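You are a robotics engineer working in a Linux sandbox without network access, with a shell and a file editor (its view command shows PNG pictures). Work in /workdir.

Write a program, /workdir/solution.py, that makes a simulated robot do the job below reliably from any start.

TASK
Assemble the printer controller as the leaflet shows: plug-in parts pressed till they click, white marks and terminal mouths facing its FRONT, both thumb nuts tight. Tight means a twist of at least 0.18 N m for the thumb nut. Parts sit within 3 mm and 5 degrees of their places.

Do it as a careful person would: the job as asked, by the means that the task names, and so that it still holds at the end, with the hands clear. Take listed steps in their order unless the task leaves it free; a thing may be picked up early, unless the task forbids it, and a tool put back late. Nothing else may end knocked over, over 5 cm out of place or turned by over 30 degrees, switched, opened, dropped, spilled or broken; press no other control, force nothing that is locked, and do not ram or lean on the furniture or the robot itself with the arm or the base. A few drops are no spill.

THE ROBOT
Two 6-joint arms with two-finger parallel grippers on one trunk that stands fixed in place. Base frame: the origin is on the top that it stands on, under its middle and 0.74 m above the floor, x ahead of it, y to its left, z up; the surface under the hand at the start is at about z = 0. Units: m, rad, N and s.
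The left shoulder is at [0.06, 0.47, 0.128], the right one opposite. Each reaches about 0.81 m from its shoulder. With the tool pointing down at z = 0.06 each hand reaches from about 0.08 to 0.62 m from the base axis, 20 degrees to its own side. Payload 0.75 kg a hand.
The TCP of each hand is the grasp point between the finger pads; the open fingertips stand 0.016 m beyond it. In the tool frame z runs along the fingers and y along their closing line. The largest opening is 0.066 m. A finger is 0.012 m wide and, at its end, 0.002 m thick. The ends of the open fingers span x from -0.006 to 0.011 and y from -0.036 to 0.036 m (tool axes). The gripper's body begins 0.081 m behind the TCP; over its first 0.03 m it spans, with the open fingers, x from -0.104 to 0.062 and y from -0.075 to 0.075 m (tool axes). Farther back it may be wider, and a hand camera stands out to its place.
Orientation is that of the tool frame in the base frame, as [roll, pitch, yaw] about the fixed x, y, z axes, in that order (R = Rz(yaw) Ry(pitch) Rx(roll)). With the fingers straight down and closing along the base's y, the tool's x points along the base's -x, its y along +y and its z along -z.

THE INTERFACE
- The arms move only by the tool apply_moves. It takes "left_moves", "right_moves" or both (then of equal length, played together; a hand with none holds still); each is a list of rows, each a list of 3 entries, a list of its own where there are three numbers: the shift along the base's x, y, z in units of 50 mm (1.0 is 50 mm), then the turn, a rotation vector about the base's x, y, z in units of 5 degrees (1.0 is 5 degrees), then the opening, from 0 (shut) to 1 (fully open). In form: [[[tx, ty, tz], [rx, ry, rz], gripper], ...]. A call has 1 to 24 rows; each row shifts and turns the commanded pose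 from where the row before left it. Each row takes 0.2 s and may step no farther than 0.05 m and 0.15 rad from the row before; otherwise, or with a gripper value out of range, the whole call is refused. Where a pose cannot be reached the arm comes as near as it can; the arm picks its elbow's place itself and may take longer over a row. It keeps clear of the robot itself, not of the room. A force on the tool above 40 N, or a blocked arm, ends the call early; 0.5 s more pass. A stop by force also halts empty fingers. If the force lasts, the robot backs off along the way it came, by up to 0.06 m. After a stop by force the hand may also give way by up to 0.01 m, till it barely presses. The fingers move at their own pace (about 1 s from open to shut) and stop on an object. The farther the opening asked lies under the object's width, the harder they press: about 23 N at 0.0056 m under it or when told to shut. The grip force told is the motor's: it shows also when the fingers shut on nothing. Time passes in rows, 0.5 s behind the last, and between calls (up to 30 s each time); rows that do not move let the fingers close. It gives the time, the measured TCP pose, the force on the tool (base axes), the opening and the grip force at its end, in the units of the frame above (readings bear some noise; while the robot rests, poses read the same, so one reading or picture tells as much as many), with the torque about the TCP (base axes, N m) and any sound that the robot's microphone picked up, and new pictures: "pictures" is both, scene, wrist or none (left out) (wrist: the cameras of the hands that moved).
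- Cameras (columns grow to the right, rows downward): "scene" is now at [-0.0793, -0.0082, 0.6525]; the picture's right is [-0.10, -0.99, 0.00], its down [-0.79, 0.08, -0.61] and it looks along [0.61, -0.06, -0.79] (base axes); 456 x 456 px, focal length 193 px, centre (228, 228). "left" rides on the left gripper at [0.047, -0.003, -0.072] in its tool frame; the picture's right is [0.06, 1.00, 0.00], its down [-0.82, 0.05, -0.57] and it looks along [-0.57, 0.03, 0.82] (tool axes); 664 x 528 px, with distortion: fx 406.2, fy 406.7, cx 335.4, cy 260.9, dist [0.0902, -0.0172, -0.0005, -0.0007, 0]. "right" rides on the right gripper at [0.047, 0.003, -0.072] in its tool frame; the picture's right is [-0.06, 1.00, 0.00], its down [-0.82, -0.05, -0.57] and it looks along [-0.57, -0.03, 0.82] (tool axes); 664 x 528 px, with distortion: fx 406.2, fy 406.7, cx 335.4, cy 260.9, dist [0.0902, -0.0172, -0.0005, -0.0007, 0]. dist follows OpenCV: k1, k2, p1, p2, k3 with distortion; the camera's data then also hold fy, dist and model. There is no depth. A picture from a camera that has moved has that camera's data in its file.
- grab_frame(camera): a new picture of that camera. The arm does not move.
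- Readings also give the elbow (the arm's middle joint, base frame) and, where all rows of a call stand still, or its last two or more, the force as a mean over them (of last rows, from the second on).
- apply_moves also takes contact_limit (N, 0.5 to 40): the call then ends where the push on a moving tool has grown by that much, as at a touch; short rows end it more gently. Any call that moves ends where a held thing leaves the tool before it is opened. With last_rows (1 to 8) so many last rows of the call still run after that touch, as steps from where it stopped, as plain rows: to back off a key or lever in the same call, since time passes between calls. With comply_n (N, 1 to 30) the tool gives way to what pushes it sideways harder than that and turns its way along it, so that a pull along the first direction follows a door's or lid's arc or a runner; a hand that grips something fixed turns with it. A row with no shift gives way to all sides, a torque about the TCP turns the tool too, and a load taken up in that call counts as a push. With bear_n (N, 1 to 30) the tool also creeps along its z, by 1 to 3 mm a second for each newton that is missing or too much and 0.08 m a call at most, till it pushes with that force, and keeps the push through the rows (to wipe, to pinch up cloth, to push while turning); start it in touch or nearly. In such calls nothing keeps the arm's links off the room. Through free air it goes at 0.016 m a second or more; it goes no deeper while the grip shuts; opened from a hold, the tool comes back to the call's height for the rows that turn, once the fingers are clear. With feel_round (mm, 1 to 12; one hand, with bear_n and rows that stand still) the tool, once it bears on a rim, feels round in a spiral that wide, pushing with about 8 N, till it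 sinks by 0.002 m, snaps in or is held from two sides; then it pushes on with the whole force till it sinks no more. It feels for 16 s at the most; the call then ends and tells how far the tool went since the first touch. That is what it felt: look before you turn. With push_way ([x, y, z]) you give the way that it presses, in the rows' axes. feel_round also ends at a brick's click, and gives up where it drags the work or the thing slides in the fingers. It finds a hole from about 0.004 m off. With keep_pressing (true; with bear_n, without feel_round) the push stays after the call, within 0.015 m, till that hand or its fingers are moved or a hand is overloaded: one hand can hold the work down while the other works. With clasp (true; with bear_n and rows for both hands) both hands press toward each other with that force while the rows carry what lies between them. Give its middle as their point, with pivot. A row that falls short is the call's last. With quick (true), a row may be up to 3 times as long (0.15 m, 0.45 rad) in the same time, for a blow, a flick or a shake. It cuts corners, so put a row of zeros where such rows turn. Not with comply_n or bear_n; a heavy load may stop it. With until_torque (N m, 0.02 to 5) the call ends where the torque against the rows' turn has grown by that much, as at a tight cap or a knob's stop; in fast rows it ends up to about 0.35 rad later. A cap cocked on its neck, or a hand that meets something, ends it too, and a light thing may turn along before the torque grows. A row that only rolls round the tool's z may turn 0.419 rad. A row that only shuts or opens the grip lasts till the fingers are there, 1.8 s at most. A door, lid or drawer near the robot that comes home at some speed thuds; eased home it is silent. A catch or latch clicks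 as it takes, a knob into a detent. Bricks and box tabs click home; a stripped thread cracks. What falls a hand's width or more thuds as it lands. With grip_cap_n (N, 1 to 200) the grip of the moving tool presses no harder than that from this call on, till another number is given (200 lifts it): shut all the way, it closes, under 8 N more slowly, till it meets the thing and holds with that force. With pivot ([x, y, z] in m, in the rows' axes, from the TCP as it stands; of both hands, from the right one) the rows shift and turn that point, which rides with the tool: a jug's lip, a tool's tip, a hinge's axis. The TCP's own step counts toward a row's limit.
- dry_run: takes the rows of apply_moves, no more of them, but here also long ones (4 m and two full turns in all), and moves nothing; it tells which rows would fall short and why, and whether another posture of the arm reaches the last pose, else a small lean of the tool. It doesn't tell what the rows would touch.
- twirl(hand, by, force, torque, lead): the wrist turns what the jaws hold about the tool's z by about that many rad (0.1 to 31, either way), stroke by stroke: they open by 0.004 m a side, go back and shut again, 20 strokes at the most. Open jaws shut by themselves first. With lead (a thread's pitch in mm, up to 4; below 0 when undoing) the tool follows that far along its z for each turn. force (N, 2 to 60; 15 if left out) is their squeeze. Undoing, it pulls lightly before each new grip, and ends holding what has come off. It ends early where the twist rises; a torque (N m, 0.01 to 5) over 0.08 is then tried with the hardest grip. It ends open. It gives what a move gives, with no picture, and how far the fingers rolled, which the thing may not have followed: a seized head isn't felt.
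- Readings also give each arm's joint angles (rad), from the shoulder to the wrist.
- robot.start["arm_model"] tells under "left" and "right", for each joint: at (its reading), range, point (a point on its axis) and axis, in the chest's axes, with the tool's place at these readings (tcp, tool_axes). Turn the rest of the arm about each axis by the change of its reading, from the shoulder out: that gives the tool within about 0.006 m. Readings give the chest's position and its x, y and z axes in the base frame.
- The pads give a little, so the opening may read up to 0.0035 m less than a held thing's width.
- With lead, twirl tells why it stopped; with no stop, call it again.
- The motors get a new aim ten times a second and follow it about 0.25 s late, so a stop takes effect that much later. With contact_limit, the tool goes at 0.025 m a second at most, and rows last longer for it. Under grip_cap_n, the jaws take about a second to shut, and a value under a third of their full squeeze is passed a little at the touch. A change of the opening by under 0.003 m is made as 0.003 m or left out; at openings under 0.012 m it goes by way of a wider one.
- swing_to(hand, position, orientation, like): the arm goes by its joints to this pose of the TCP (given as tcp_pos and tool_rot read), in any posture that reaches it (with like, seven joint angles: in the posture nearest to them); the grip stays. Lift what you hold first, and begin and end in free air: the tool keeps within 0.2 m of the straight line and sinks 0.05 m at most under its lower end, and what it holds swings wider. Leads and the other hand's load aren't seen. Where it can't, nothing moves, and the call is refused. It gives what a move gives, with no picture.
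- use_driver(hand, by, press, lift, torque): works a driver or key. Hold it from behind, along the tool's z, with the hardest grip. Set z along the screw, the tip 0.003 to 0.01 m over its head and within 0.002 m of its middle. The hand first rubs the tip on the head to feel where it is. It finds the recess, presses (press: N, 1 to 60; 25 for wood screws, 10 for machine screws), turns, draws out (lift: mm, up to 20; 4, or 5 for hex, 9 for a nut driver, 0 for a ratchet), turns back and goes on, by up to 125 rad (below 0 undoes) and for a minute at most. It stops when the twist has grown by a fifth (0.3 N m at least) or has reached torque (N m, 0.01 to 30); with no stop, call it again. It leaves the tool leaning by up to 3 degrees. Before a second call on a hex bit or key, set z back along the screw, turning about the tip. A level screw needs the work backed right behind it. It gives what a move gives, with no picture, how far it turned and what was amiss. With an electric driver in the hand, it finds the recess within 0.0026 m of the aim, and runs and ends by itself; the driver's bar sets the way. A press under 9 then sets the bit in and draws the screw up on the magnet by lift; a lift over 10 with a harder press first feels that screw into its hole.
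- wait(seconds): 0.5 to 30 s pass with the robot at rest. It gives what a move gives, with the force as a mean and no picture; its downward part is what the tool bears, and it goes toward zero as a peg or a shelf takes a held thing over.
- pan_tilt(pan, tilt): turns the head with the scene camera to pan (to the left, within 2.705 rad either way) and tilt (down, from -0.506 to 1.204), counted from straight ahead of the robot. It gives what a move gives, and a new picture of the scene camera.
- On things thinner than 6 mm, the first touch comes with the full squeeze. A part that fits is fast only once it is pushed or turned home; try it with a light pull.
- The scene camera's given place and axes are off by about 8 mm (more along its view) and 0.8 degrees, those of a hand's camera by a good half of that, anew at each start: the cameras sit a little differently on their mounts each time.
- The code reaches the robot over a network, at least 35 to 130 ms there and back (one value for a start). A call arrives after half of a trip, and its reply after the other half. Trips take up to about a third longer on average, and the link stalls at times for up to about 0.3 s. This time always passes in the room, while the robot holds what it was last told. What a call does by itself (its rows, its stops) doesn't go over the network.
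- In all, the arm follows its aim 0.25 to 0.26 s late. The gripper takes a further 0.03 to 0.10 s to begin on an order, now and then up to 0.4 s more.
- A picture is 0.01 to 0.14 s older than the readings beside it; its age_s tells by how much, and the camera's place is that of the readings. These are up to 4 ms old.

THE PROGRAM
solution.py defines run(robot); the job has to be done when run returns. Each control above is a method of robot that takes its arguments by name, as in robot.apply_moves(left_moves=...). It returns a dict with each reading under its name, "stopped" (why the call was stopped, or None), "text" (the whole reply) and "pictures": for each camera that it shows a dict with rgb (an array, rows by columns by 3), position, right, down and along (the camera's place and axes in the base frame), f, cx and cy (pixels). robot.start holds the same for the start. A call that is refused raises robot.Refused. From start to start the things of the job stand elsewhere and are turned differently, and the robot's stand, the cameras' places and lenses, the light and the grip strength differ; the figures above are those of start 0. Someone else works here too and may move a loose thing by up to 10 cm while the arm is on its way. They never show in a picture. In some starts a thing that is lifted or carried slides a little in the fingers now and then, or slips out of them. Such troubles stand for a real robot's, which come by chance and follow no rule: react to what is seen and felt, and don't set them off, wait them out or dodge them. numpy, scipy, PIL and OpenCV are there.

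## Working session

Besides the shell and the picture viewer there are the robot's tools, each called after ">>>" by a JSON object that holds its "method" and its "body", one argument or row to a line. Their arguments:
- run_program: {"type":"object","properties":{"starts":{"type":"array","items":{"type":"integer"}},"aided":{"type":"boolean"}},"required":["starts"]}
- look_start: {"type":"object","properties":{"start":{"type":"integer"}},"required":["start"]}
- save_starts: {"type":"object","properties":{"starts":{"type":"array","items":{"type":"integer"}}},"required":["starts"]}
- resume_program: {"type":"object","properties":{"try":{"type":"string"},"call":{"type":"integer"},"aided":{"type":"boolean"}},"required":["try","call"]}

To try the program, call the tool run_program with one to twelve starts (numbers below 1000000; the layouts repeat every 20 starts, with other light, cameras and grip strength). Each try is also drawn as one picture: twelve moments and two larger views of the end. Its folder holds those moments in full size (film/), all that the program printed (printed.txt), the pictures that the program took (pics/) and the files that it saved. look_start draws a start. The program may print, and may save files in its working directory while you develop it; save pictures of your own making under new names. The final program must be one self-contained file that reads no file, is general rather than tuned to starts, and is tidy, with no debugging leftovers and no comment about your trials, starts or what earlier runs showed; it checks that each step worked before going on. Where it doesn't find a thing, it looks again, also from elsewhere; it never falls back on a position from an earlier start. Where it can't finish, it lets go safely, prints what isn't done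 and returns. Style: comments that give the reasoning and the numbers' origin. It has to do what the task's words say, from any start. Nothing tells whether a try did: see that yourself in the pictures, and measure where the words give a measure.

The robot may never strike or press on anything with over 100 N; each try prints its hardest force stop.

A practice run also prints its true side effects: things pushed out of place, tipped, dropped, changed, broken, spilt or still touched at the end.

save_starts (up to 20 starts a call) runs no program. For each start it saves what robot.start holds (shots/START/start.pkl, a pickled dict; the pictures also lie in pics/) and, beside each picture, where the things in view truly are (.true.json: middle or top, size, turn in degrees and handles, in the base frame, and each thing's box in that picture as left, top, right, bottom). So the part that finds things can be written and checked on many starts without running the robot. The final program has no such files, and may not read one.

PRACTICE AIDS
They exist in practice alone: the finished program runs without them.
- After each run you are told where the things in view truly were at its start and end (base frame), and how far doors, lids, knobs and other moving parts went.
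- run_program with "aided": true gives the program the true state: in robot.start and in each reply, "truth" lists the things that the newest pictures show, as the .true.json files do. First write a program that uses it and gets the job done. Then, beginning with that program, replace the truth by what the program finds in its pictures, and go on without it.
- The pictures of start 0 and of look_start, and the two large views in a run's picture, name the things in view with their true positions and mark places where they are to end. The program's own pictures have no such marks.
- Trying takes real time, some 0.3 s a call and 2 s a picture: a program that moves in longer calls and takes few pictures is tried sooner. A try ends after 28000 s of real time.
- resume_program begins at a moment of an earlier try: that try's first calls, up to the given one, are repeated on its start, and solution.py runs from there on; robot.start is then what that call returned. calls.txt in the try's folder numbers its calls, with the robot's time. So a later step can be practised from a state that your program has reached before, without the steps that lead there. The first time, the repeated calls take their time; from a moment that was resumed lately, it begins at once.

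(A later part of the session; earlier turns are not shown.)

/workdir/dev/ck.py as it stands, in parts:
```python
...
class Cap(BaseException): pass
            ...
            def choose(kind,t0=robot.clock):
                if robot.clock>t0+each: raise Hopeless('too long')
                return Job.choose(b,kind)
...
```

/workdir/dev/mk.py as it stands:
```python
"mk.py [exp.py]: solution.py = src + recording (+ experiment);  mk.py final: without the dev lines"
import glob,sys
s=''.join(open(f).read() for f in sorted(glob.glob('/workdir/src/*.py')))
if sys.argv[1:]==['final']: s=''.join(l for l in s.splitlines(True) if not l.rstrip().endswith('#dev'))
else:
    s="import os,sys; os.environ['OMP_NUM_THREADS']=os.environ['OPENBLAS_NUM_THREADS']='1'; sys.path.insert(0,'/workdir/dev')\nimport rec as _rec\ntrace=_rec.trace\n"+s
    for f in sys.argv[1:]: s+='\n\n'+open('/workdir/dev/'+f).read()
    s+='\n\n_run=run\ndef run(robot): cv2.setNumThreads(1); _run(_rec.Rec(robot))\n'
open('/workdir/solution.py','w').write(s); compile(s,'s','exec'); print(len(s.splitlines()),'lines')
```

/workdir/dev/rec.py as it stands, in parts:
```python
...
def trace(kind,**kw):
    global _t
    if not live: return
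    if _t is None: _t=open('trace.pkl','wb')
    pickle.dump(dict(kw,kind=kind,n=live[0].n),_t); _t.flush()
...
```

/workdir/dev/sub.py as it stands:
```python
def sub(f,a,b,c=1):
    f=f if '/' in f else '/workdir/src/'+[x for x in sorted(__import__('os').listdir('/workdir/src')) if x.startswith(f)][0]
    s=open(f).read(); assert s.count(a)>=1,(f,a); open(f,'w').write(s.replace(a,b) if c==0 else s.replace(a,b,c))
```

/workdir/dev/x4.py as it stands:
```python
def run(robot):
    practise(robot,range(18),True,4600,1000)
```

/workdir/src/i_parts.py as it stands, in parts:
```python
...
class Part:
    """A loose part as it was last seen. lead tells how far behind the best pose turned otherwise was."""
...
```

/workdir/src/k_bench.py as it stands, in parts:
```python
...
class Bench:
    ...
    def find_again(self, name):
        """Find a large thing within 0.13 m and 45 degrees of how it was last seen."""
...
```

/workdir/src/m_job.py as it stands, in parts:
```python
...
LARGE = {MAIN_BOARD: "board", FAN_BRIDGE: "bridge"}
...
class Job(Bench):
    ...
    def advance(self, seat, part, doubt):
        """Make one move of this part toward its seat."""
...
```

```bash
cd /workdir/src; cat f_calibration.py g_room.py
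```

```text
# ------------------------------------------------------------ calibration

class Kinematics:
    """Where an arm's tool and camera truly are, given the joint angles that it reads.

    The errors are an offset in each joint, a shift and turn of the camera on
    its mount and a shift and turn of the shoulder. SPREAD holds their usual
    sizes; together they make the millimetres and 2 to 6 degrees of the data sheet.
    """
    SPREAD = np.r_[np.array([1.5, .7, .7, 4, 1.5, 1.5]) * DEG, [5 * MM] * 3, [.4 * DEG] * 3,
                   6 * MM, 6 * MM, 3 * MM, [.4 * DEG] * 3]

    def __init__(self, side, given_mount):
        self.side, self.given_mount, self.white = side, given_mount, np.float32([160] * 3)
        self.set_errors(np.zeros(18))

    def set_errors(self, errors):
        self.errors = errors
        self.mount = self.given_mount @ pose(rot(errors[9:12]), errors[6:9])
        self.base = nudge(np.eye(4), errors[12:18], SHOULDER[self.side])

    def tool_at(self, q):
        return self.base @ fk(self.side, q + self.errors[:6])

    def camera_at(self, q):
        return self.tool_at(q) @ self.mount

    def joints_for(self, T):
        return ik(self.side, inv(self.base) @ T) - self.errors[:6]


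class Shot(View):
    """A hand camera's picture, with the joint angles and the opening it was taken at."""

    def __init__(self, arm, picture, q, width):
        super().__init__(picture, None)
        self.arm, self.q, self.width = arm, q, width
        self.refresh()

    def refresh(self):
        """Take over what is now known of the arm."""
        self.T, self.white, self.free = self.arm.camera_at(self.q), self.arm.white, self.lit
        self.hide(fingers(self.width / MM), inv(self.arm.mount), 6)
        return self


class Sighting:
    """A fitted thing as the camera saw it, and how far that can be trusted in each way."""

    def __init__(self, name, shot, fit):
        self.name, self.arm, self.q = name, shot.arm, shot.q
        self.M, self.pivot = inv(shot.T) @ fit.T, app(inv(shot.T), fit.pivot)
        R = np.kron(np.eye(2), shot.T[:3, :3])
        # However sharp the picture, the error model itself is good to 0.3 mm and 0.1 degrees only.
        doubt = np.linalg.inv(R.T @ fit.firmness @ R + np.eye(6)) + np.diag(np.repeat([.3 * MM, .1 * DEG], 3) ** 2)
        self.scale = np.linalg.cholesky(np.linalg.inv(doubt)).T


def adjust(arms, places, rough, sightings):
    """The arms' errors and the places of the things on the table that explain all sightings best."""
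    names = list(places)
    # The head camera's rough places share a large error and have small ones of their own.
    spread = np.r_[np.tile(Kinematics.SPREAD, len(arms)), .03, .03, .03, np.tile([.004, .004, .03], len(names))]
    groups = [[s for s in sightings if s.arm is arm] for arm in arms]
    groups = [[np.array([getattr(s, key) for s in group]) for key in ("q", "M", "pivot", "scale", "name")]
              for group in groups]

    def misses(values):
        errors, moves = np.split(values * spread, [18 * len(arms)])
        shared, *own_moves = [flat(x, y, 0, yaw) for x, y, yaw in moves.reshape(-1, 3)]
        for name, move in zip(names, own_moves):
            places[name] = shared @ rough[name] @ move
        out = [values]
        for arm, own, (q, M, pivot, scale, seen) in zip(arms, errors.reshape(-1, 18), groups):
            arm.set_errors(own)
            if len(q):
                tools = arm.tool_at(q)
                things = np.array([places.get(name, tool) for name, tool in zip(seen, tools)])
                D = inv(tools @ arm.mount) @ things @ inv(M)
                gap = np.c_[np.einsum("nij,nj->ni", D[:, :3, :3], pivot) + D[:, :3, 3] - pivot, rotvec(D[:, :3, :3])]
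                miss = np.einsum("nij,nj->ni", scale, gap)
                size = np.sum(miss ** 2, 1, keepdims=True) / 30 + 1e-9      # a false match counts little
                out.append((miss * np.sqrt(np.log1p(size) / size)).ravel())
        return np.concatenate(out)

    guess = np.r_[np.concatenate([arm.errors for arm in arms]), np.zeros(3 + 3 * len(names))] / spread
    return misses(least_squares(misses, guess, method="lm", ftol=1e-4).x)[len(guess):].reshape(-1, 6)


def sight_fingers(shots):
    """The open fingers show where the camera sits on its mount.

    They stay put and are dark, so the brightest of several pictures outlines them best.
    """
    view = copy.copy(shots[0])
    view.rgb, view.free = np.max([shot.rgb for shot in shots], 0), view.lit
    solid, steps = Solid(fingers(view.width / MM), .3), np.arange(-15, 16) * MM
    tool = view.T @ inv(view.arm.mount)
    change = best_changes(view, [(solid, tool)], pose(p=grid(steps, steps, steps[::2])))[0]
    fit = Fit(solid, [view], view.T @ change @ inv(view.T) @ tool, (8, 5, 3, 2), (.004, .006), app(tool, .01 * Z))
    return [Sighting("fingers", view, fit)] if fit.agreed > .5 else []


def sight_landmarks(shot, places, votes, rough):
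    """Sightings of the large things in one picture.

    With a rough arm the picture is first swung until their colours fall into
    place. Each is tried both ways round; votes count which way fitted better.
    """
    changes = [np.eye(4)]
    if rough:
        swing = np.arange(-10, 10.1, .8) * DEG
        things = [(LANDMARKS[name], T) for name, T in places.items()]
        changes += best_changes(shot, things, pose(rot(grid(swing, swing, swing[::2]))), 2)
    tried = []
    for change in changes:
        found = {}
        for name, T in places.items():
            ways = [T, T @ HALF_TURN] if abs(votes[name]) < 200 and name != "bridge" else [T]
            found[name] = [Fit(LANDMARKS[name], [shot], shot.T @ change @ inv(shot.T) @ way,
                               (12, 8, 5, 3, 2) if rough else (5, 3, 2), (.01, .04)) for way in ways]
        tried.append((sum(max(0, *(fit.merit for fit in fits)) for fits in found.values()), found))
    sightings = []
    for name, fits in max(tried, key=lambda t: t[0])[1].items():
        best = max(fits, key=lambda fit: fit.merit)
        if best.count > 50 and best.agreed > .55:
            votes[name] += fits[0].merit - fits[-1].merit
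            if best is not fits[0]:
                best.T = best.T @ HALF_TURN
            sightings.append(Sighting(name, shot, best))
    return sightings


def brass_at_studs(shots, chassis):
    """How much brass shows round the studs' feet, were the chassis at this pose: little else tells its back from its front."""
    round_foot = grid(*[np.arange(-14, 15, 2)] * 2, [13])
    points = app(chassis, np.vstack([round_foot + [*stud, 0] for stud in STUDS]) * MM)
    seen = [(shot, app(inv(shot.T), points)) for shot in shots]
    return likeness(np.vstack([shot.colours(shot.project(P[shot.shows(P)])) for shot, P in seen]))[:, BRASS].mean()


# -------------------------------------------------------------- obstacles

def skin(pieces, step):
    """Points (m) about step mm apart along the pieces' edges and over their faces."""
    points = []
    for lo, hi, _, _ in pieces:
        for share in np.linspace(0, 1, int(norm(hi - lo).max() / step) + 2):
            ring = lo + share * (hi - lo)
            rings = [ring]
            if share in (0, 1):
                middle = ring.mean(0)
                rings = [middle + s * (ring - middle)
                         for s in np.linspace(1, 0, int(np.ptp(ring, axis=0)[:2].min() / 2 / step) + 1, endpoint=False)]
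            for ring in rings:
                for a, b in zip(ring, np.roll(ring, -1, 0)):
                    points.append(np.linspace(a, b, int(norm(b - a) / step) + 1, endpoint=False))
    return np.vstack(points) * MM


FINGER_SKIN = np.vstack([
    skin([loft(finger_section(0, 0), finger_section(16, 0), DARK)], 3),
    skin([loft(finger_section(-30, 0), finger_section(-3, 0), DARK)], 6),
    skin([loft(outline(-30, 28, 5, 30, -62), outline(-19, 27, 4, 28, -33), DARK)], 9)])
# The slide, the camera, the block opposite it and the wrist.
PALM_SKIN = skin([block(-3.5, 0, 63, 150, -95, -62, DARK), block(45, 0, 34, 30, -92, -68, DARK),
                  block(-76, 0, 82, 52, -135, -88, DARK), rod(0, 0, 84, -235, -95, DARK, sides=8)], 18)


def hand_skin(width):
    finger = FINGER_SKIN + [0, width / 2, 0]
    return np.vstack([finger, finger * [1, -1, 1], PALM_SKIN])


# The head's pole, the arms' feet and first links with the room that the robot insists on round them, and their mounts.
ROBOT = [rod(0, 0, 140, 0, 700, DARK)] + [piece for y in (-470, 470) for piece in (
    rod(60, y, 203, 0, 190, DARK), block(-70, y, 200, 140, 0, 100, DARK))]


class Room:
    """A map of how high things stand, in cells of 1 mm, to keep the hands clear of them."""
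    CORNER, SHAPE = np.array([-.2, -.7]), (1050, 1400)
    MARGINS = (1, 2, 4, 8, 16, 32)      # mm

    def __init__(self, things, base=None):
        self.heights = np.zeros(self.SHAPE, np.float32) if base is None else base.heights.copy()
        self.grown = {}
        for pieces, T in things:
            for lo, hi, _, _ in pieces:
                lo, hi = app(T, lo * MM), app(T, hi * MM)
                # A long slanting piece is drawn in slices, lest all of it count as high as its top.
                slices = np.linspace(0, 1, int(norm((hi - lo).mean(0)[:2]) / .004) + 2)
                for a, b in zip(slices, slices[1:]):
                    self.draw(np.vstack([lo + a * (hi - lo), lo + b * (hi - lo)]))

    def draw(self, corners):
        cells = (corners[:, :2] - self.CORNER) / MM
        first = np.maximum(cells.min(0).astype(int), 0)
        last = np.maximum(cells.max(0).astype(int) + 2, 0)
        patch = self.heights[first[0]:last[0], first[1]:last[1]]
        if patch.size:
            mask = np.zeros(patch.shape, np.uint8)
            cv2.fillConvexPoly(mask, cv2.convexHull(np.int32(np.round(cells - first)[:, ::-1])), 1)
            np.maximum(patch, mask * np.float32(corners[:, 2].max()), out=patch)

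    def height(self, points, margin=0):
        """The highest top within margin mm of each point."""
        if margin not in self.grown:
            shape = cv2.MORPH_ELLIPSE if margin < 10 else cv2.MORPH_RECT
            self.grown[margin] = cv2.dilate(self.heights, cv2.getStructuringElement(shape, (2 * margin + 1,) * 2))
        cells = np.clip((points[..., :2] - self.CORNER) / MM + .5, 0, np.array(self.SHAPE) - 1).astype(int)
        return self.grown[margin][cells[..., 0], cells[..., 1]]

    def clear(self, points, margin, above=None):
        """Whether all points of each set keep margin mm beside things and above mm over them."""
        return (points[..., 2] - self.height(points, margin)).min(-1) >= (margin if above is None else above) * MM

    def in_sight(self, eyes, points):
        """Whether nothing stands between each eye and each point, the last 15 mm left out."""
        steps = np.array([.015, .022, .03, .04, .05, .065, .08, .1])[:, None]
        lines = (points[:, None] + unit(some[:, None] - points)[:, :, None] * steps
                 for some in np.array_split(eyes, len(eyes) * len(points) // 20000 + 1))
        return np.vstack([(line[..., 2] > self.height(line)).all(-1) for line in lines])
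```

```bash
cd /workdir/src; cat i_parts.py
```

```text
# ------------------------------------------------------------ small parts

def directions(count):
    """Directions spread evenly over the sphere."""
    z, a = 1 - (2 * np.arange(count) + 1) / count, np.arange(count) * np.pi * (3 - 5 ** .5)
    return np.c_[np.sqrt(1 - z * z) * np.cos(a), np.sqrt(1 - z * z) * np.sin(a), z]


class Kind:
    """A kind of small part. alike are the turns that leave it as it was."""
    SIDES, SPOTS = directions(160), 80

    def __init__(self, name, pieces, count, colours, grips, alike=(np.eye(4),), round_=False, solid=None):
        self.name, self.pieces, self.count, self.colours = name, pieces, count, colours
        self.grips, self.alike, self.round = np.array(grips) * MM, np.array(alike), round_
        self.solid = solid or Solid(pieces, .7)
        self.middle, self.hull = self.solid.middle, self.solid.corners
        self.skin = skin(pieces, 3 if self.solid.radius < .05 else 10)
        spins = pose(about(Z, np.arange(0, 360, 15 if round_ else 360) * DEG))
        self.turns = (self.alike[:, None] @ spins).reshape(-1, 4, 4)

    def looks(self):
        """For each side it may be seen from: spots that show, their materials and the area (mm2) of each."""
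        steps = np.arange(-self.solid.radius, self.solid.radius, MM)
        rays, out = np.c_[grid(steps, steps) / .25, np.ones(len(steps) ** 2)], []
        for side in self.SIDES:
            M = pose(turn_onto(side, -Z), .25 * Z) @ pose(p=-self.middle)
            depth, face = self.solid.cast(M, rays)
            hit = np.flatnonzero(face >= 0)
            few = hit[np.linspace(0, len(hit) - 1, self.SPOTS).astype(int)]
            out.append((app(inv(M), rays[few] * depth[few, None]) - self.middle,
                        self.solid.materials[face[few]], len(hit) / self.SPOTS))
        spots, materials, area = map(np.array, zip(*out))
        return np.float32(spots), materials, area

    def attitudes(self):
        """Orientations to start a search from, some 20 degrees apart; the likeliest come exactly."""
        ups = np.vstack([np.eye(3), -np.eye(3), directions(90)])
        if self.round:
            return turn_onto(Z, np.vstack([ups, about(Z, np.arange(18) * 20 * DEG) @ X]))
        return (about(Z, np.arange(18) * 20 * DEG)[:, None] @ turn_onto(ups, Z)).reshape(-1, 3, 3)

    def on_floor(self, R):
        """Poses in these orientations that touch z = 0, the part's middle over the origin."""
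        p = -R @ self.middle
        p[..., 2] = -(R[..., 2, :] @ self.hull.T).min(-1)
        return pose(R, p)

    def rests(self):
        """The ways to stand on a flat floor, each with the tilt (rad) that the part falls back from."""
        rests = []
        for down in np.vstack([-np.eye(3), np.eye(3), ConvexHull(self.hull).equations[:, :3]]):
            rest = self.on_floor(turn_onto(down, -Z))
            corners, middle = app(rest, self.hull) / MM, app(rest, self.middle) / MM
            foot = cv2.convexHull(np.float32(corners[corners[:, 2] < .2, :2]))
            tipping = np.arctan2(cv2.pointPolygonTest(foot, (0, 0), True), middle[2])
            known = any(angle(rest[2, :3], (other @ self.turns)[:, 2, :3]).min() < 10 * DEG for other, _ in rests)
            if tipping > 9 * DEG and not known and (self.round or abs(down[:2]).min() < .01):
                rests.append((rest, tipping))
        return rests

    def releases(self, rest, tipping):
        """Poses to let the part go in so that it comes to this rest, each with its tilt."""
        tilts = [(axis, sign * tilt * DEG) for axis in (X, Y) for sign in (-1, 1) for tilt in (14, 28) if (tilt + 10) * DEG < tipping]
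        return [(self.on_floor(about(axis, tilt) @ rest[:3, :3]), abs(tilt)) for axis, tilt in [(X, 0)] + tilts]

    def apart(self, A, B):
        """The angle between two poses, as far as it makes a difference."""
        same = B @ self.alike
        if self.round:
            return angle(A[:3, 2], same[:, :3, 2]).min()
        return norm(rotvec(same[:, :3, :3] @ A[:3, :3].T)).min()


DRIVER = Kind("motor driver", DRIVER_SHAPE, 5, (BLUE, PURPLE), [(0, 1.4, 15), (0, 0, 7)])
MODULE = Kind("network module", MODULE_SHAPE, 1, (BLUE,), [(0, 1.8, 13), (0, 0, 7)])
BLUE_FUSE = Kind("blue fuse", fuse_shape(BLUE), 1, (BLUE,), [(0, 0, 13)], (np.eye(4), HALF_TURN))
RED_FUSE = Kind("red fuse", fuse_shape(RED), 1, (RED,), [(0, 0, 13)], (np.eye(4), HALF_TURN))
TERMINAL = Kind("terminal block", TERMINAL_SHAPE, 4, (GREEN,), [(0, 0, 15), (0, 0, 9), (0, 0, 4)])
PILLAR = Kind("pillar", PILLAR_SHAPE, 2, (WHITE,), [(0, 0, 26), (0, 0, 17)], (np.eye(4), pose(about(X, np.pi), .034 * Z)), True)
NUT = Kind("thumb nut", NUT_SHAPE, 2, (DARK,), [(0, 0, 10)], round_=True)
MAIN_BOARD = Kind("main board", BOARD, 1, (), [(0, -3.1, 14)], solid=LANDMARKS["board"])
FAN_BRIDGE = Kind("fan bridge", BRIDGE, 1, (), [(0, 0, 12)], (np.eye(4), HALF_TURN), solid=LANDMARKS["bridge"])
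FUSES = [BLUE_FUSE, RED_FUSE]
PLUGS = [DRIVER, MODULE, TERMINAL] + FUSES
KINDS = [DRIVER, MODULE] + FUSES + [TERMINAL, PILLAR, NUT]
HIGHEST_FLOOR = .066    # that a part can fall on: the mounted bridge


class Part:
    """A loose part as it was last seen. lead tells how far behind the best pose turned otherwise was."""

    def __init__(self, kind, T, merit=0., agreed=0., resting=False):
        self.kind, self.T, self.merit, self.agreed, self.resting, self.lead = kind, T, merit, agreed, resting, 1.

    @property
    def middle(self):
        return app(self.T, self.kind.middle)

    @property
    def worth(self):
        """Its merit as a share of what a flawless match would have."""
        _, materials, area = self.kind.looks
        return self.merit / np.mean(Evidence.FOR[materials].sum(1) * area)

    @property
    def convincing(self):
        """Weak colours will do where the edges fit very well: the module shows only a thin blue rim."""
        return self.worth > .2 and self.agreed > .48 or self.worth > .07 and self.agreed > .65

    @property
    def tilt(self):
        return angle((self.T @ self.kind.alike)[:, :3, 2], Z).min()


class Evidence:
    """For each pixel of a picture (at half size), what it says for or against each material being there."""
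    # Grey and dark are also the colours of the kit board and its shadows, so they prove less.
    FOR = np.float32([0, 1, 1, 1, 1, .5, .6, .8, .15, 0])
    AGAINST = np.float32([0, .7, .7, .7, .7, .3, .7, .5, .7, 0])

    def __init__(self, shot, things):
        self.shot, self.eye = shot, shot.T[:3, 3]
        small = cv2.resize(shot.rgb, None, fx=.5, fy=.5, interpolation=cv2.INTER_AREA)
        fits = likeness(small / shot.white)
        fits[..., WHITE] = self.paleness(small)
        # Bare metal mirrors what is round it, so it is only roughly grey.
        fits[..., GREY] = ramp(norm(tint_of(small / shot.white)[1]), .17, .11)
        self.greenness = np.float16(small @ [-.5, 1, -.5])
        self.gain = np.float16(fits * self.FOR - (1 - fits) * self.AGAINST) * shot.free[::2, ::2, None]
        unexplained = self.gain.copy()
        for pieces, T in things:
            if pieces is BOARD or pieces is BRIDGE:     # their plates hide what was listed before them
                plate = cv2.erode(shot.cover(pieces[:1], inv(shot.T) @ T, 0), np.ones((9, 9)))[::2, ::2] > 0
                self.gain[plate] = unexplained[plate]
            self.explain(pieces, T)

    def paleness(self, small):
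        """White plastic in the shade is no brighter than the kit board, but a trace less blue."""
        light, tint = tint_of(cv2.medianBlur(small, 3) / self.shot.white)
        warmth = np.float32(tint @ [16, -22])       # 0 for the kit board, 1 for white, 5 for the table
        bare = (norm(tint) < .03) & (light > .5)

        def behind(values, usual):
            levels = np.uint8(np.clip(np.where(bare, values - usual, 0) * 100 + 128, 0, 255))[::2, ::2].copy()
            return cv2.resize((cv2.medianBlur(levels, 25) - 128.) / 100, values.shape[::-1]) + usual

        usual_warmth, usual_light = (np.median(warmth[bare]), np.median(light[bare])) if bare.mean() > .1 else (0, 1)
        sign = ramp(warmth - behind(warmth, usual_warmth), .2, .55) + ramp(light / behind(light, usual_light), 1.1, 1.3)
        return np.minimum(sign, 1) * ramp(light, .4, .6) * ramp(norm(tint - [.022, -.03]), .06, .035)

    def explain(self, pieces, T):
        """Pixels that a known thing accounts for speak for nothing else of its colours."""
        M = inv(self.shot.T) @ T
        if pieces is BOARD:
            # A terminal block that has fallen on the board is of a far stronger green.
            plate, pieces = self.shot.cover(pieces[:1], M)[::2, ::2] > 0, pieces[1:]
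            if plate.any():
                keep = ramp(self.greenness[plate] / max(np.median(self.greenness[plate]), 10), 1.4, 1.8)
                self.gain[plate, GREEN] = np.minimum(self.gain[plate, GREEN], keep)
                self.gain[plate, DARK] = np.minimum(self.gain[plate, DARK], .6 - self.greenness[plate] / 20)
        colours = {piece[2] for piece in pieces}
        groups = [(pieces[pieces is BRIDGE:], range(HIDDEN) if pieces is LEAFLET else (DARK, WHITE, GREY, BRASS))] + [
            ([piece for piece in pieces if piece[2] in alike], alike)
            for alike in ((BLUE, PURPLE), (GREEN,), (RED,)) if colours.intersection(alike)]
        for group, materials in groups:
            covered = self.shot.cover(group, M, 8 if pieces is LEAFLET else 3)[::2, ::2] > 0
            for material in materials:
                self.gain[covered, material] = np.minimum(self.gain[covered, material], 0)

    def merit(self, kind, R, middles):
        """The evidence (mm2) for a part in each of these orientations and places."""
        if len(R) > 2000:
            return np.concatenate([self.merit(kind, R[k:k + 1000], middles[k:k + 1000]) for k in range(0, len(R), 1000)])
        spots, materials, area = kind.looks
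        side = (np.einsum("ni,nij->nj", self.eye - middles, R) @ kind.SIDES.T).argmax(1)
        back = inv(self.shot.T)
        P = spots[side] @ np.float32(back[:3, :3] @ R).swapaxes(1, 2) + np.float32(app(back, middles))[:, None]
        u, v = (np.clip(P[..., k] / P[..., 2] * np.float32(self.shot.f[k] / 2) + np.float32(self.shot.c[k] / 2 + .25),
                        0, self.gain.shape[1 - k] - 1).astype(np.int32) for k in (0, 1))
        return self.gain[v, u, materials[side]].sum(1, dtype=np.float32) * area[side]

    def sees(self, point, radius=.012):
        """The share of a ball round this point that shows."""
        P = app(inv(self.shot.T), point) + radius * np.array([[0, 0, 0], X, -X, Y, -Y])
        return self.shot.shows(P).mean()


def best_evidence(evidence, point):
    """The nearest pictures that show this point, if possible from different sides."""
    shown = [(e.sees(point) ** 2 / norm(e.eye - point), e) for e in evidence]
    shown, chosen = [[worth, e] for worth, e in shown if worth > 1.2], []
    while shown and len(chosen) < (6 if len(evidence) <= 6 else 4):
        shown.sort(key=lambda entry: entry[0])
        chosen.append(shown.pop()[1])
        for entry in shown:
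            entry[0] *= .6 + .4 * ramp(angle(entry[1].eye - point, chosen[-1].eye - point), 0, .4)
    return chosen


def sites(evidence, points, materials, radius=.007):
    """How strongly the pictures agree on a patch of these materials round each point.

    A part's patch ends close by, so what its wider surroundings have of them counts against it.
    """
    total, seen, least = np.zeros(len(points)), np.zeros(len(points)), np.ones(len(points))
    for e in evidence:
        P = app(inv(e.shot.T), points)
        shown = np.flatnonzero(e.shot.shows(P) & (P[:, 2] < .4))
        if len(shown):
            size = int(radius * e.shot.f[0] / np.median(P[shown, 2])) | 1
            patch = np.float32(np.maximum(e.gain[..., materials].max(-1), 0)) / e.FOR[materials[0]]
            u, v = (e.shot.project(P[shown]) / 2).astype(int).T
            near, wide = (cv2.blur(patch, (k * size, k * size))[v, u] for k in (1, 5))
            strength = np.maximum(near - 2 * np.maximum(wide - .2, 0), 0)
            total[shown] += strength
            seen[shown] += 1
            least[shown] = np.minimum(least[shown], strength)
    return (total + least * (seen > 0)) / (seen + 2)


def mouths_ahead(T, shots):
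    """Whether a terminal block's mouths are on the side where T has them: 1 if surely, -1 if surely not.

    Even at a slant of 10 degrees they are 30 % darker than the wall round them; a plain back is even within 6 %.
    """
    total = 0
    for shot in shots:
        eye = unit(app(inv(T), shot.T[:3, 3]) - TERMINAL.middle)
        front = -np.sign(eye[1])
        holes, wall = (app(inv(shot.T) @ T, grid(x, [-front * 6.35], z) * MM)
                       for x, z in (((-5, -3.4, 3.4, 5), (12.6, 13.6, 14.6)), ((-5, 0, 5), (8.6, 18.8))))
        if shot.shows(np.vstack([holes, wall])).all():
            holes, wall = shot.colours(shot.project(holes)), shot.colours(shot.project(wall))
            darker = 1 - np.median(holes[:, 1]) / max(np.median(wall[:, 1]), .01)
            total += front * (2 * ramp(darker, .04, .3) - 1) * ramp(abs(eye[1]), .12, .22) * likeness(wall)[:, GREEN].mean()
    return np.clip(total, -1, 1)


def search(kind, evidence, point, floor):
    """The pose of a part of this kind near the point that the pictures support best.

    Many poses are scored by their colours, the best are improved by random steps,
    and the edges are fitted last. This is done once with the part resting on one
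    of its faces, as most do, and once with it tilted at will.
    """
    rng = np.random.default_rng(0)

    def lowest(R):
        return (R[:, 2] @ (kind.hull - kind.middle).T).min(1)

    def merit(R, middles):
        # A part neither sinks into the floor nor hovers above what stands round it.
        above = (middles[:, 2] + lowest(R) - floor[0]) / MM
        wrong = np.maximum(-1 - above, 0) + np.maximum(above - (floor[1] - floor[0]) / MM - 1, 0)
        return np.mean([e.merit(kind, R, middles) for e in evidence], 0) - 15 * wrong

    def climb(R, middles, axes):
        middles[:, 2] = np.clip(middles[:, 2], floor[0] - lowest(R), floor[1] - lowest(R))
        scores = merit(R, middles)
        for k, keep in enumerate((90, 60, 40, 24, 16, 12)):
            best = np.argsort(-scores)[:keep]
            size = np.r_[0, np.ones(600 // keep)][:, None] * .75 ** k
            steps = rng.normal(size=(2, keep, len(size), 3)) * size
            R = (rot(steps[0] * axes * 9 * DEG) @ R[best, None]).reshape(-1, 3, 3)
            middles = (middles[best, None] + steps[1] * 2.5 * MM).reshape(-1, 3)
            scores = merit(R, middles)
            best = scores.reshape(keep, -1).argmax(1) + np.arange(keep) * len(size)
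            R, middles, scores = R[best], middles[best], scores[best]
        poses = []
        for k in np.argsort(-scores)[:np.sum(scores >= scores.max() - .4 * abs(scores.max()))]:
            T = pose(R[k], middles[k] - R[k] @ kind.middle)
            if all(kind.apart(T, other) > 15 * DEG for other in poses):
                poses.append(T)
        return poses[:3]

    def fitted(T, resting):
        tilt = .01 if resting else .2
        fit = Fit(kind.solid, [e.shot for e in evidence], T, (5, 4, 3, 2), (.002, .002, .002, tilt, tilt, .2))
        colours = merit(fit.T[None, :3, :3], app(fit.T, kind.middle)[None])[0]
        # With two more ways to adapt, a tilted pose has to be clearly the better one.
        return Part(kind, fit.T, max(colours, 0) * (.4 + fit.agreed) * (1 if resting else .92), fit.agreed, resting)

    R = np.array([about(Z, yaw * DEG) @ rest[:3, :3] for rest, _ in kind.rests for yaw in range(0, 360, 15)])
    around = point * [1, 1, 0] + grid(*[np.arange(-.014, .015, .0035)] * 2, [0])
    level = climb(np.repeat(R, len(around), 0), np.tile(around, (len(R), 1)), Z)
    starts = np.repeat([point, app(level[0], kind.middle)], 1 + 1000 // len(kind.attitudes), 0)
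    middles = np.repeat(starts, len(kind.attitudes), 0)
    tilted = climb(np.tile(kind.attitudes, (len(starts), 1, 1)), middles + rng.normal(0, .002, middles.shape), 1)
    found = [fitted(T, True) for T in level] + [fitted(T, False) for T in tilted]
    best = max(found, key=lambda part: part.merit)
    # Little tells a part's front from its back, and a round part's ends from each other.
    twin = about(X if kind.round else Z, np.pi)
    found.append(fitted(best.T @ pose(twin, kind.middle - twin @ kind.middle), best.resting))
    for part in found if kind is TERMINAL else ():
        part.merit *= 1 + .25 * min(mouths_ahead(part.T, [e.shot for e in evidence]), 0)
    best = max(found, key=lambda part: part.merit)
    rivals = [part.merit for part in found if kind.apart(part.T, best.T) > 40 * DEG]
    best.lead = 1 - max(rivals, default=0) / max(best.merit, 1)
    return best


def floor_under(room, point):
    """The lowest and the highest that a part near this point can rest on."""
    near = room.height(point + grid(*[np.arange(-.018, .019, .002)] * 2, [0]))
    return near.min(), min(near.max(), near.min() + .035)


def find_parts(evidence, room, points, expected):
    """The parts near these points, and hints: the colour, place and best fit of what looks like one but is not sure.

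    room holds what they may rest on. The colours are gone through from the plainest
    to the faintest. Each part found explains its pixels, lest they be taken for another.
    Where one is expected, it is sought however little of its colour shows.
    """
    found, hints = [], []
    points = points[room.height(points) < HIGHEST_FLOOR]
    ground = np.min([room.height(points + step) for step in grid([-.004, 0, .004], [-.004, 0, .004], [0])], 0)
    points = np.vstack([points + (ground + z)[:, None] * Z for z in (.005, .012, .019)])
    for colour in (GREEN, RED, BLUE, DARK, WHITE):
        kinds = [kind for kind in KINDS if kind.colours[0] == colour]
        materials = sorted({m for kind in kinds for m in kind.colours})
        strength, failed = sites(evidence, points, materials), 0
        least = .04 if colour == BLUE else .1       # the module's blue rim is only 2 mm wide
        for part in expected:
            if part.kind in kinds and len(points):
                k = norm(points - part.middle).argmin()
                strength[k] = max(strength[k], 1.5 * least)
        while strength.max(initial=0) > least and failed < 7:
            point = points[strength.argmax()]
            near = norm((points - point)[:, :2]) < .012
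            point = np.average(points[near], 0, strength[near] ** 4)
            strength[near], chosen = 0, best_evidence(evidence, point)
            options = [search(kind, chosen, point, floor_under(room, point)) for kind in kinds if chosen]
            part = max(options, key=lambda part: part.merit, default=Part(kinds[0], pose(p=point)))
            if not part.convincing or any(norm(part.middle - other.middle) < .009 for other in found):
                failed += 1
                hints.append((colour, point, part))
                trace("rejected", point=point, part=part and (part.kind.name, part.worth, part.agreed))  #dev
                continue
            found.append(part)
            for e in evidence:
                e.explain(part.kind.pieces, part.T)
            near = (norm(points - part.middle) < .05) & (strength > 0)
            strength[near] = sites(evidence, points[near], materials)
    return found, hints
```

```bash
cd /workdir/dev; cat > e.py <<'EOF'
from sub import sub
sub('m_job','''        if fit.count < 150:     # hidden by what the hand holds
''','''        if fit.count < (150 if fit.agreed > .45 else 400):      # too little of it shows past the hand and its load
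''')
sub('m_job','''        if kind in LARGE:
            return Part(kind, self.find_again(LARGE[kind]))
''','''        if kind in LARGE:       # the bridge fits either way round, so it need not be swung about
            ways = self.find_again(LARGE[kind]) @ kind.alike
            return Part(kind, ways[(ways[:, :3, 0] @ self.places["chassis"][:3, 0]).argmax()])
''')
sub('m_job','''        self.done, self.racks = [], {}
''','''        self.mishaps = Trouble, robot.Refused, ValueError       # numpy's, where a search is left without candidates
        self.done, self.racks = [], {}
''')
sub('m_job','except (Trouble, self.robot.Refused) as trouble:','except self.mishaps as trouble:',0)
sub('m_job','''        for attempt in range(20):
            try:
                if troubled:''','''        for attempt in range(30):
            try:
                if troubled:''')
sub('m_job','''                # Three moves are the most that a part usually needs.
                self.advance(seat, part or self.choose(seat.kind), .3 * max(attempt - 2, 0))''','''                # Three moves are the most that a part usually needs; after them, other ways get a chance.
                self.advance(seat, part or self.choose(seat.kind), .3 * max(attempt % 10 - 2, 0))''')
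sub('m_job','''                trace("trouble", text=str(trouble))  #dev
                troubled = True''','''                trace("trouble", text=str(trouble) if isinstance(trouble, Trouble) else __import__("traceback").format_exc()[-700:])  #dev
                troubled = True''')
EOF
python e.py; grep -n "Refused" rec.py; python mk.py ck.py x4.py; python lint.py | grep -v "unused local"
```

```text
8:        live.append(s); s._r=robot; s.start=robot.start; s.Refused=robot.Refused; s._f=open('rec.pkl','wb'); s.tag=''; s.n=0; s.cap=None; s.clock=robot.start['clock']; s._put('start',{},robot.start)
14:            except s.Refused as e: s._put(name,kw,str(e)); raise
2695 lines
unused layout
```

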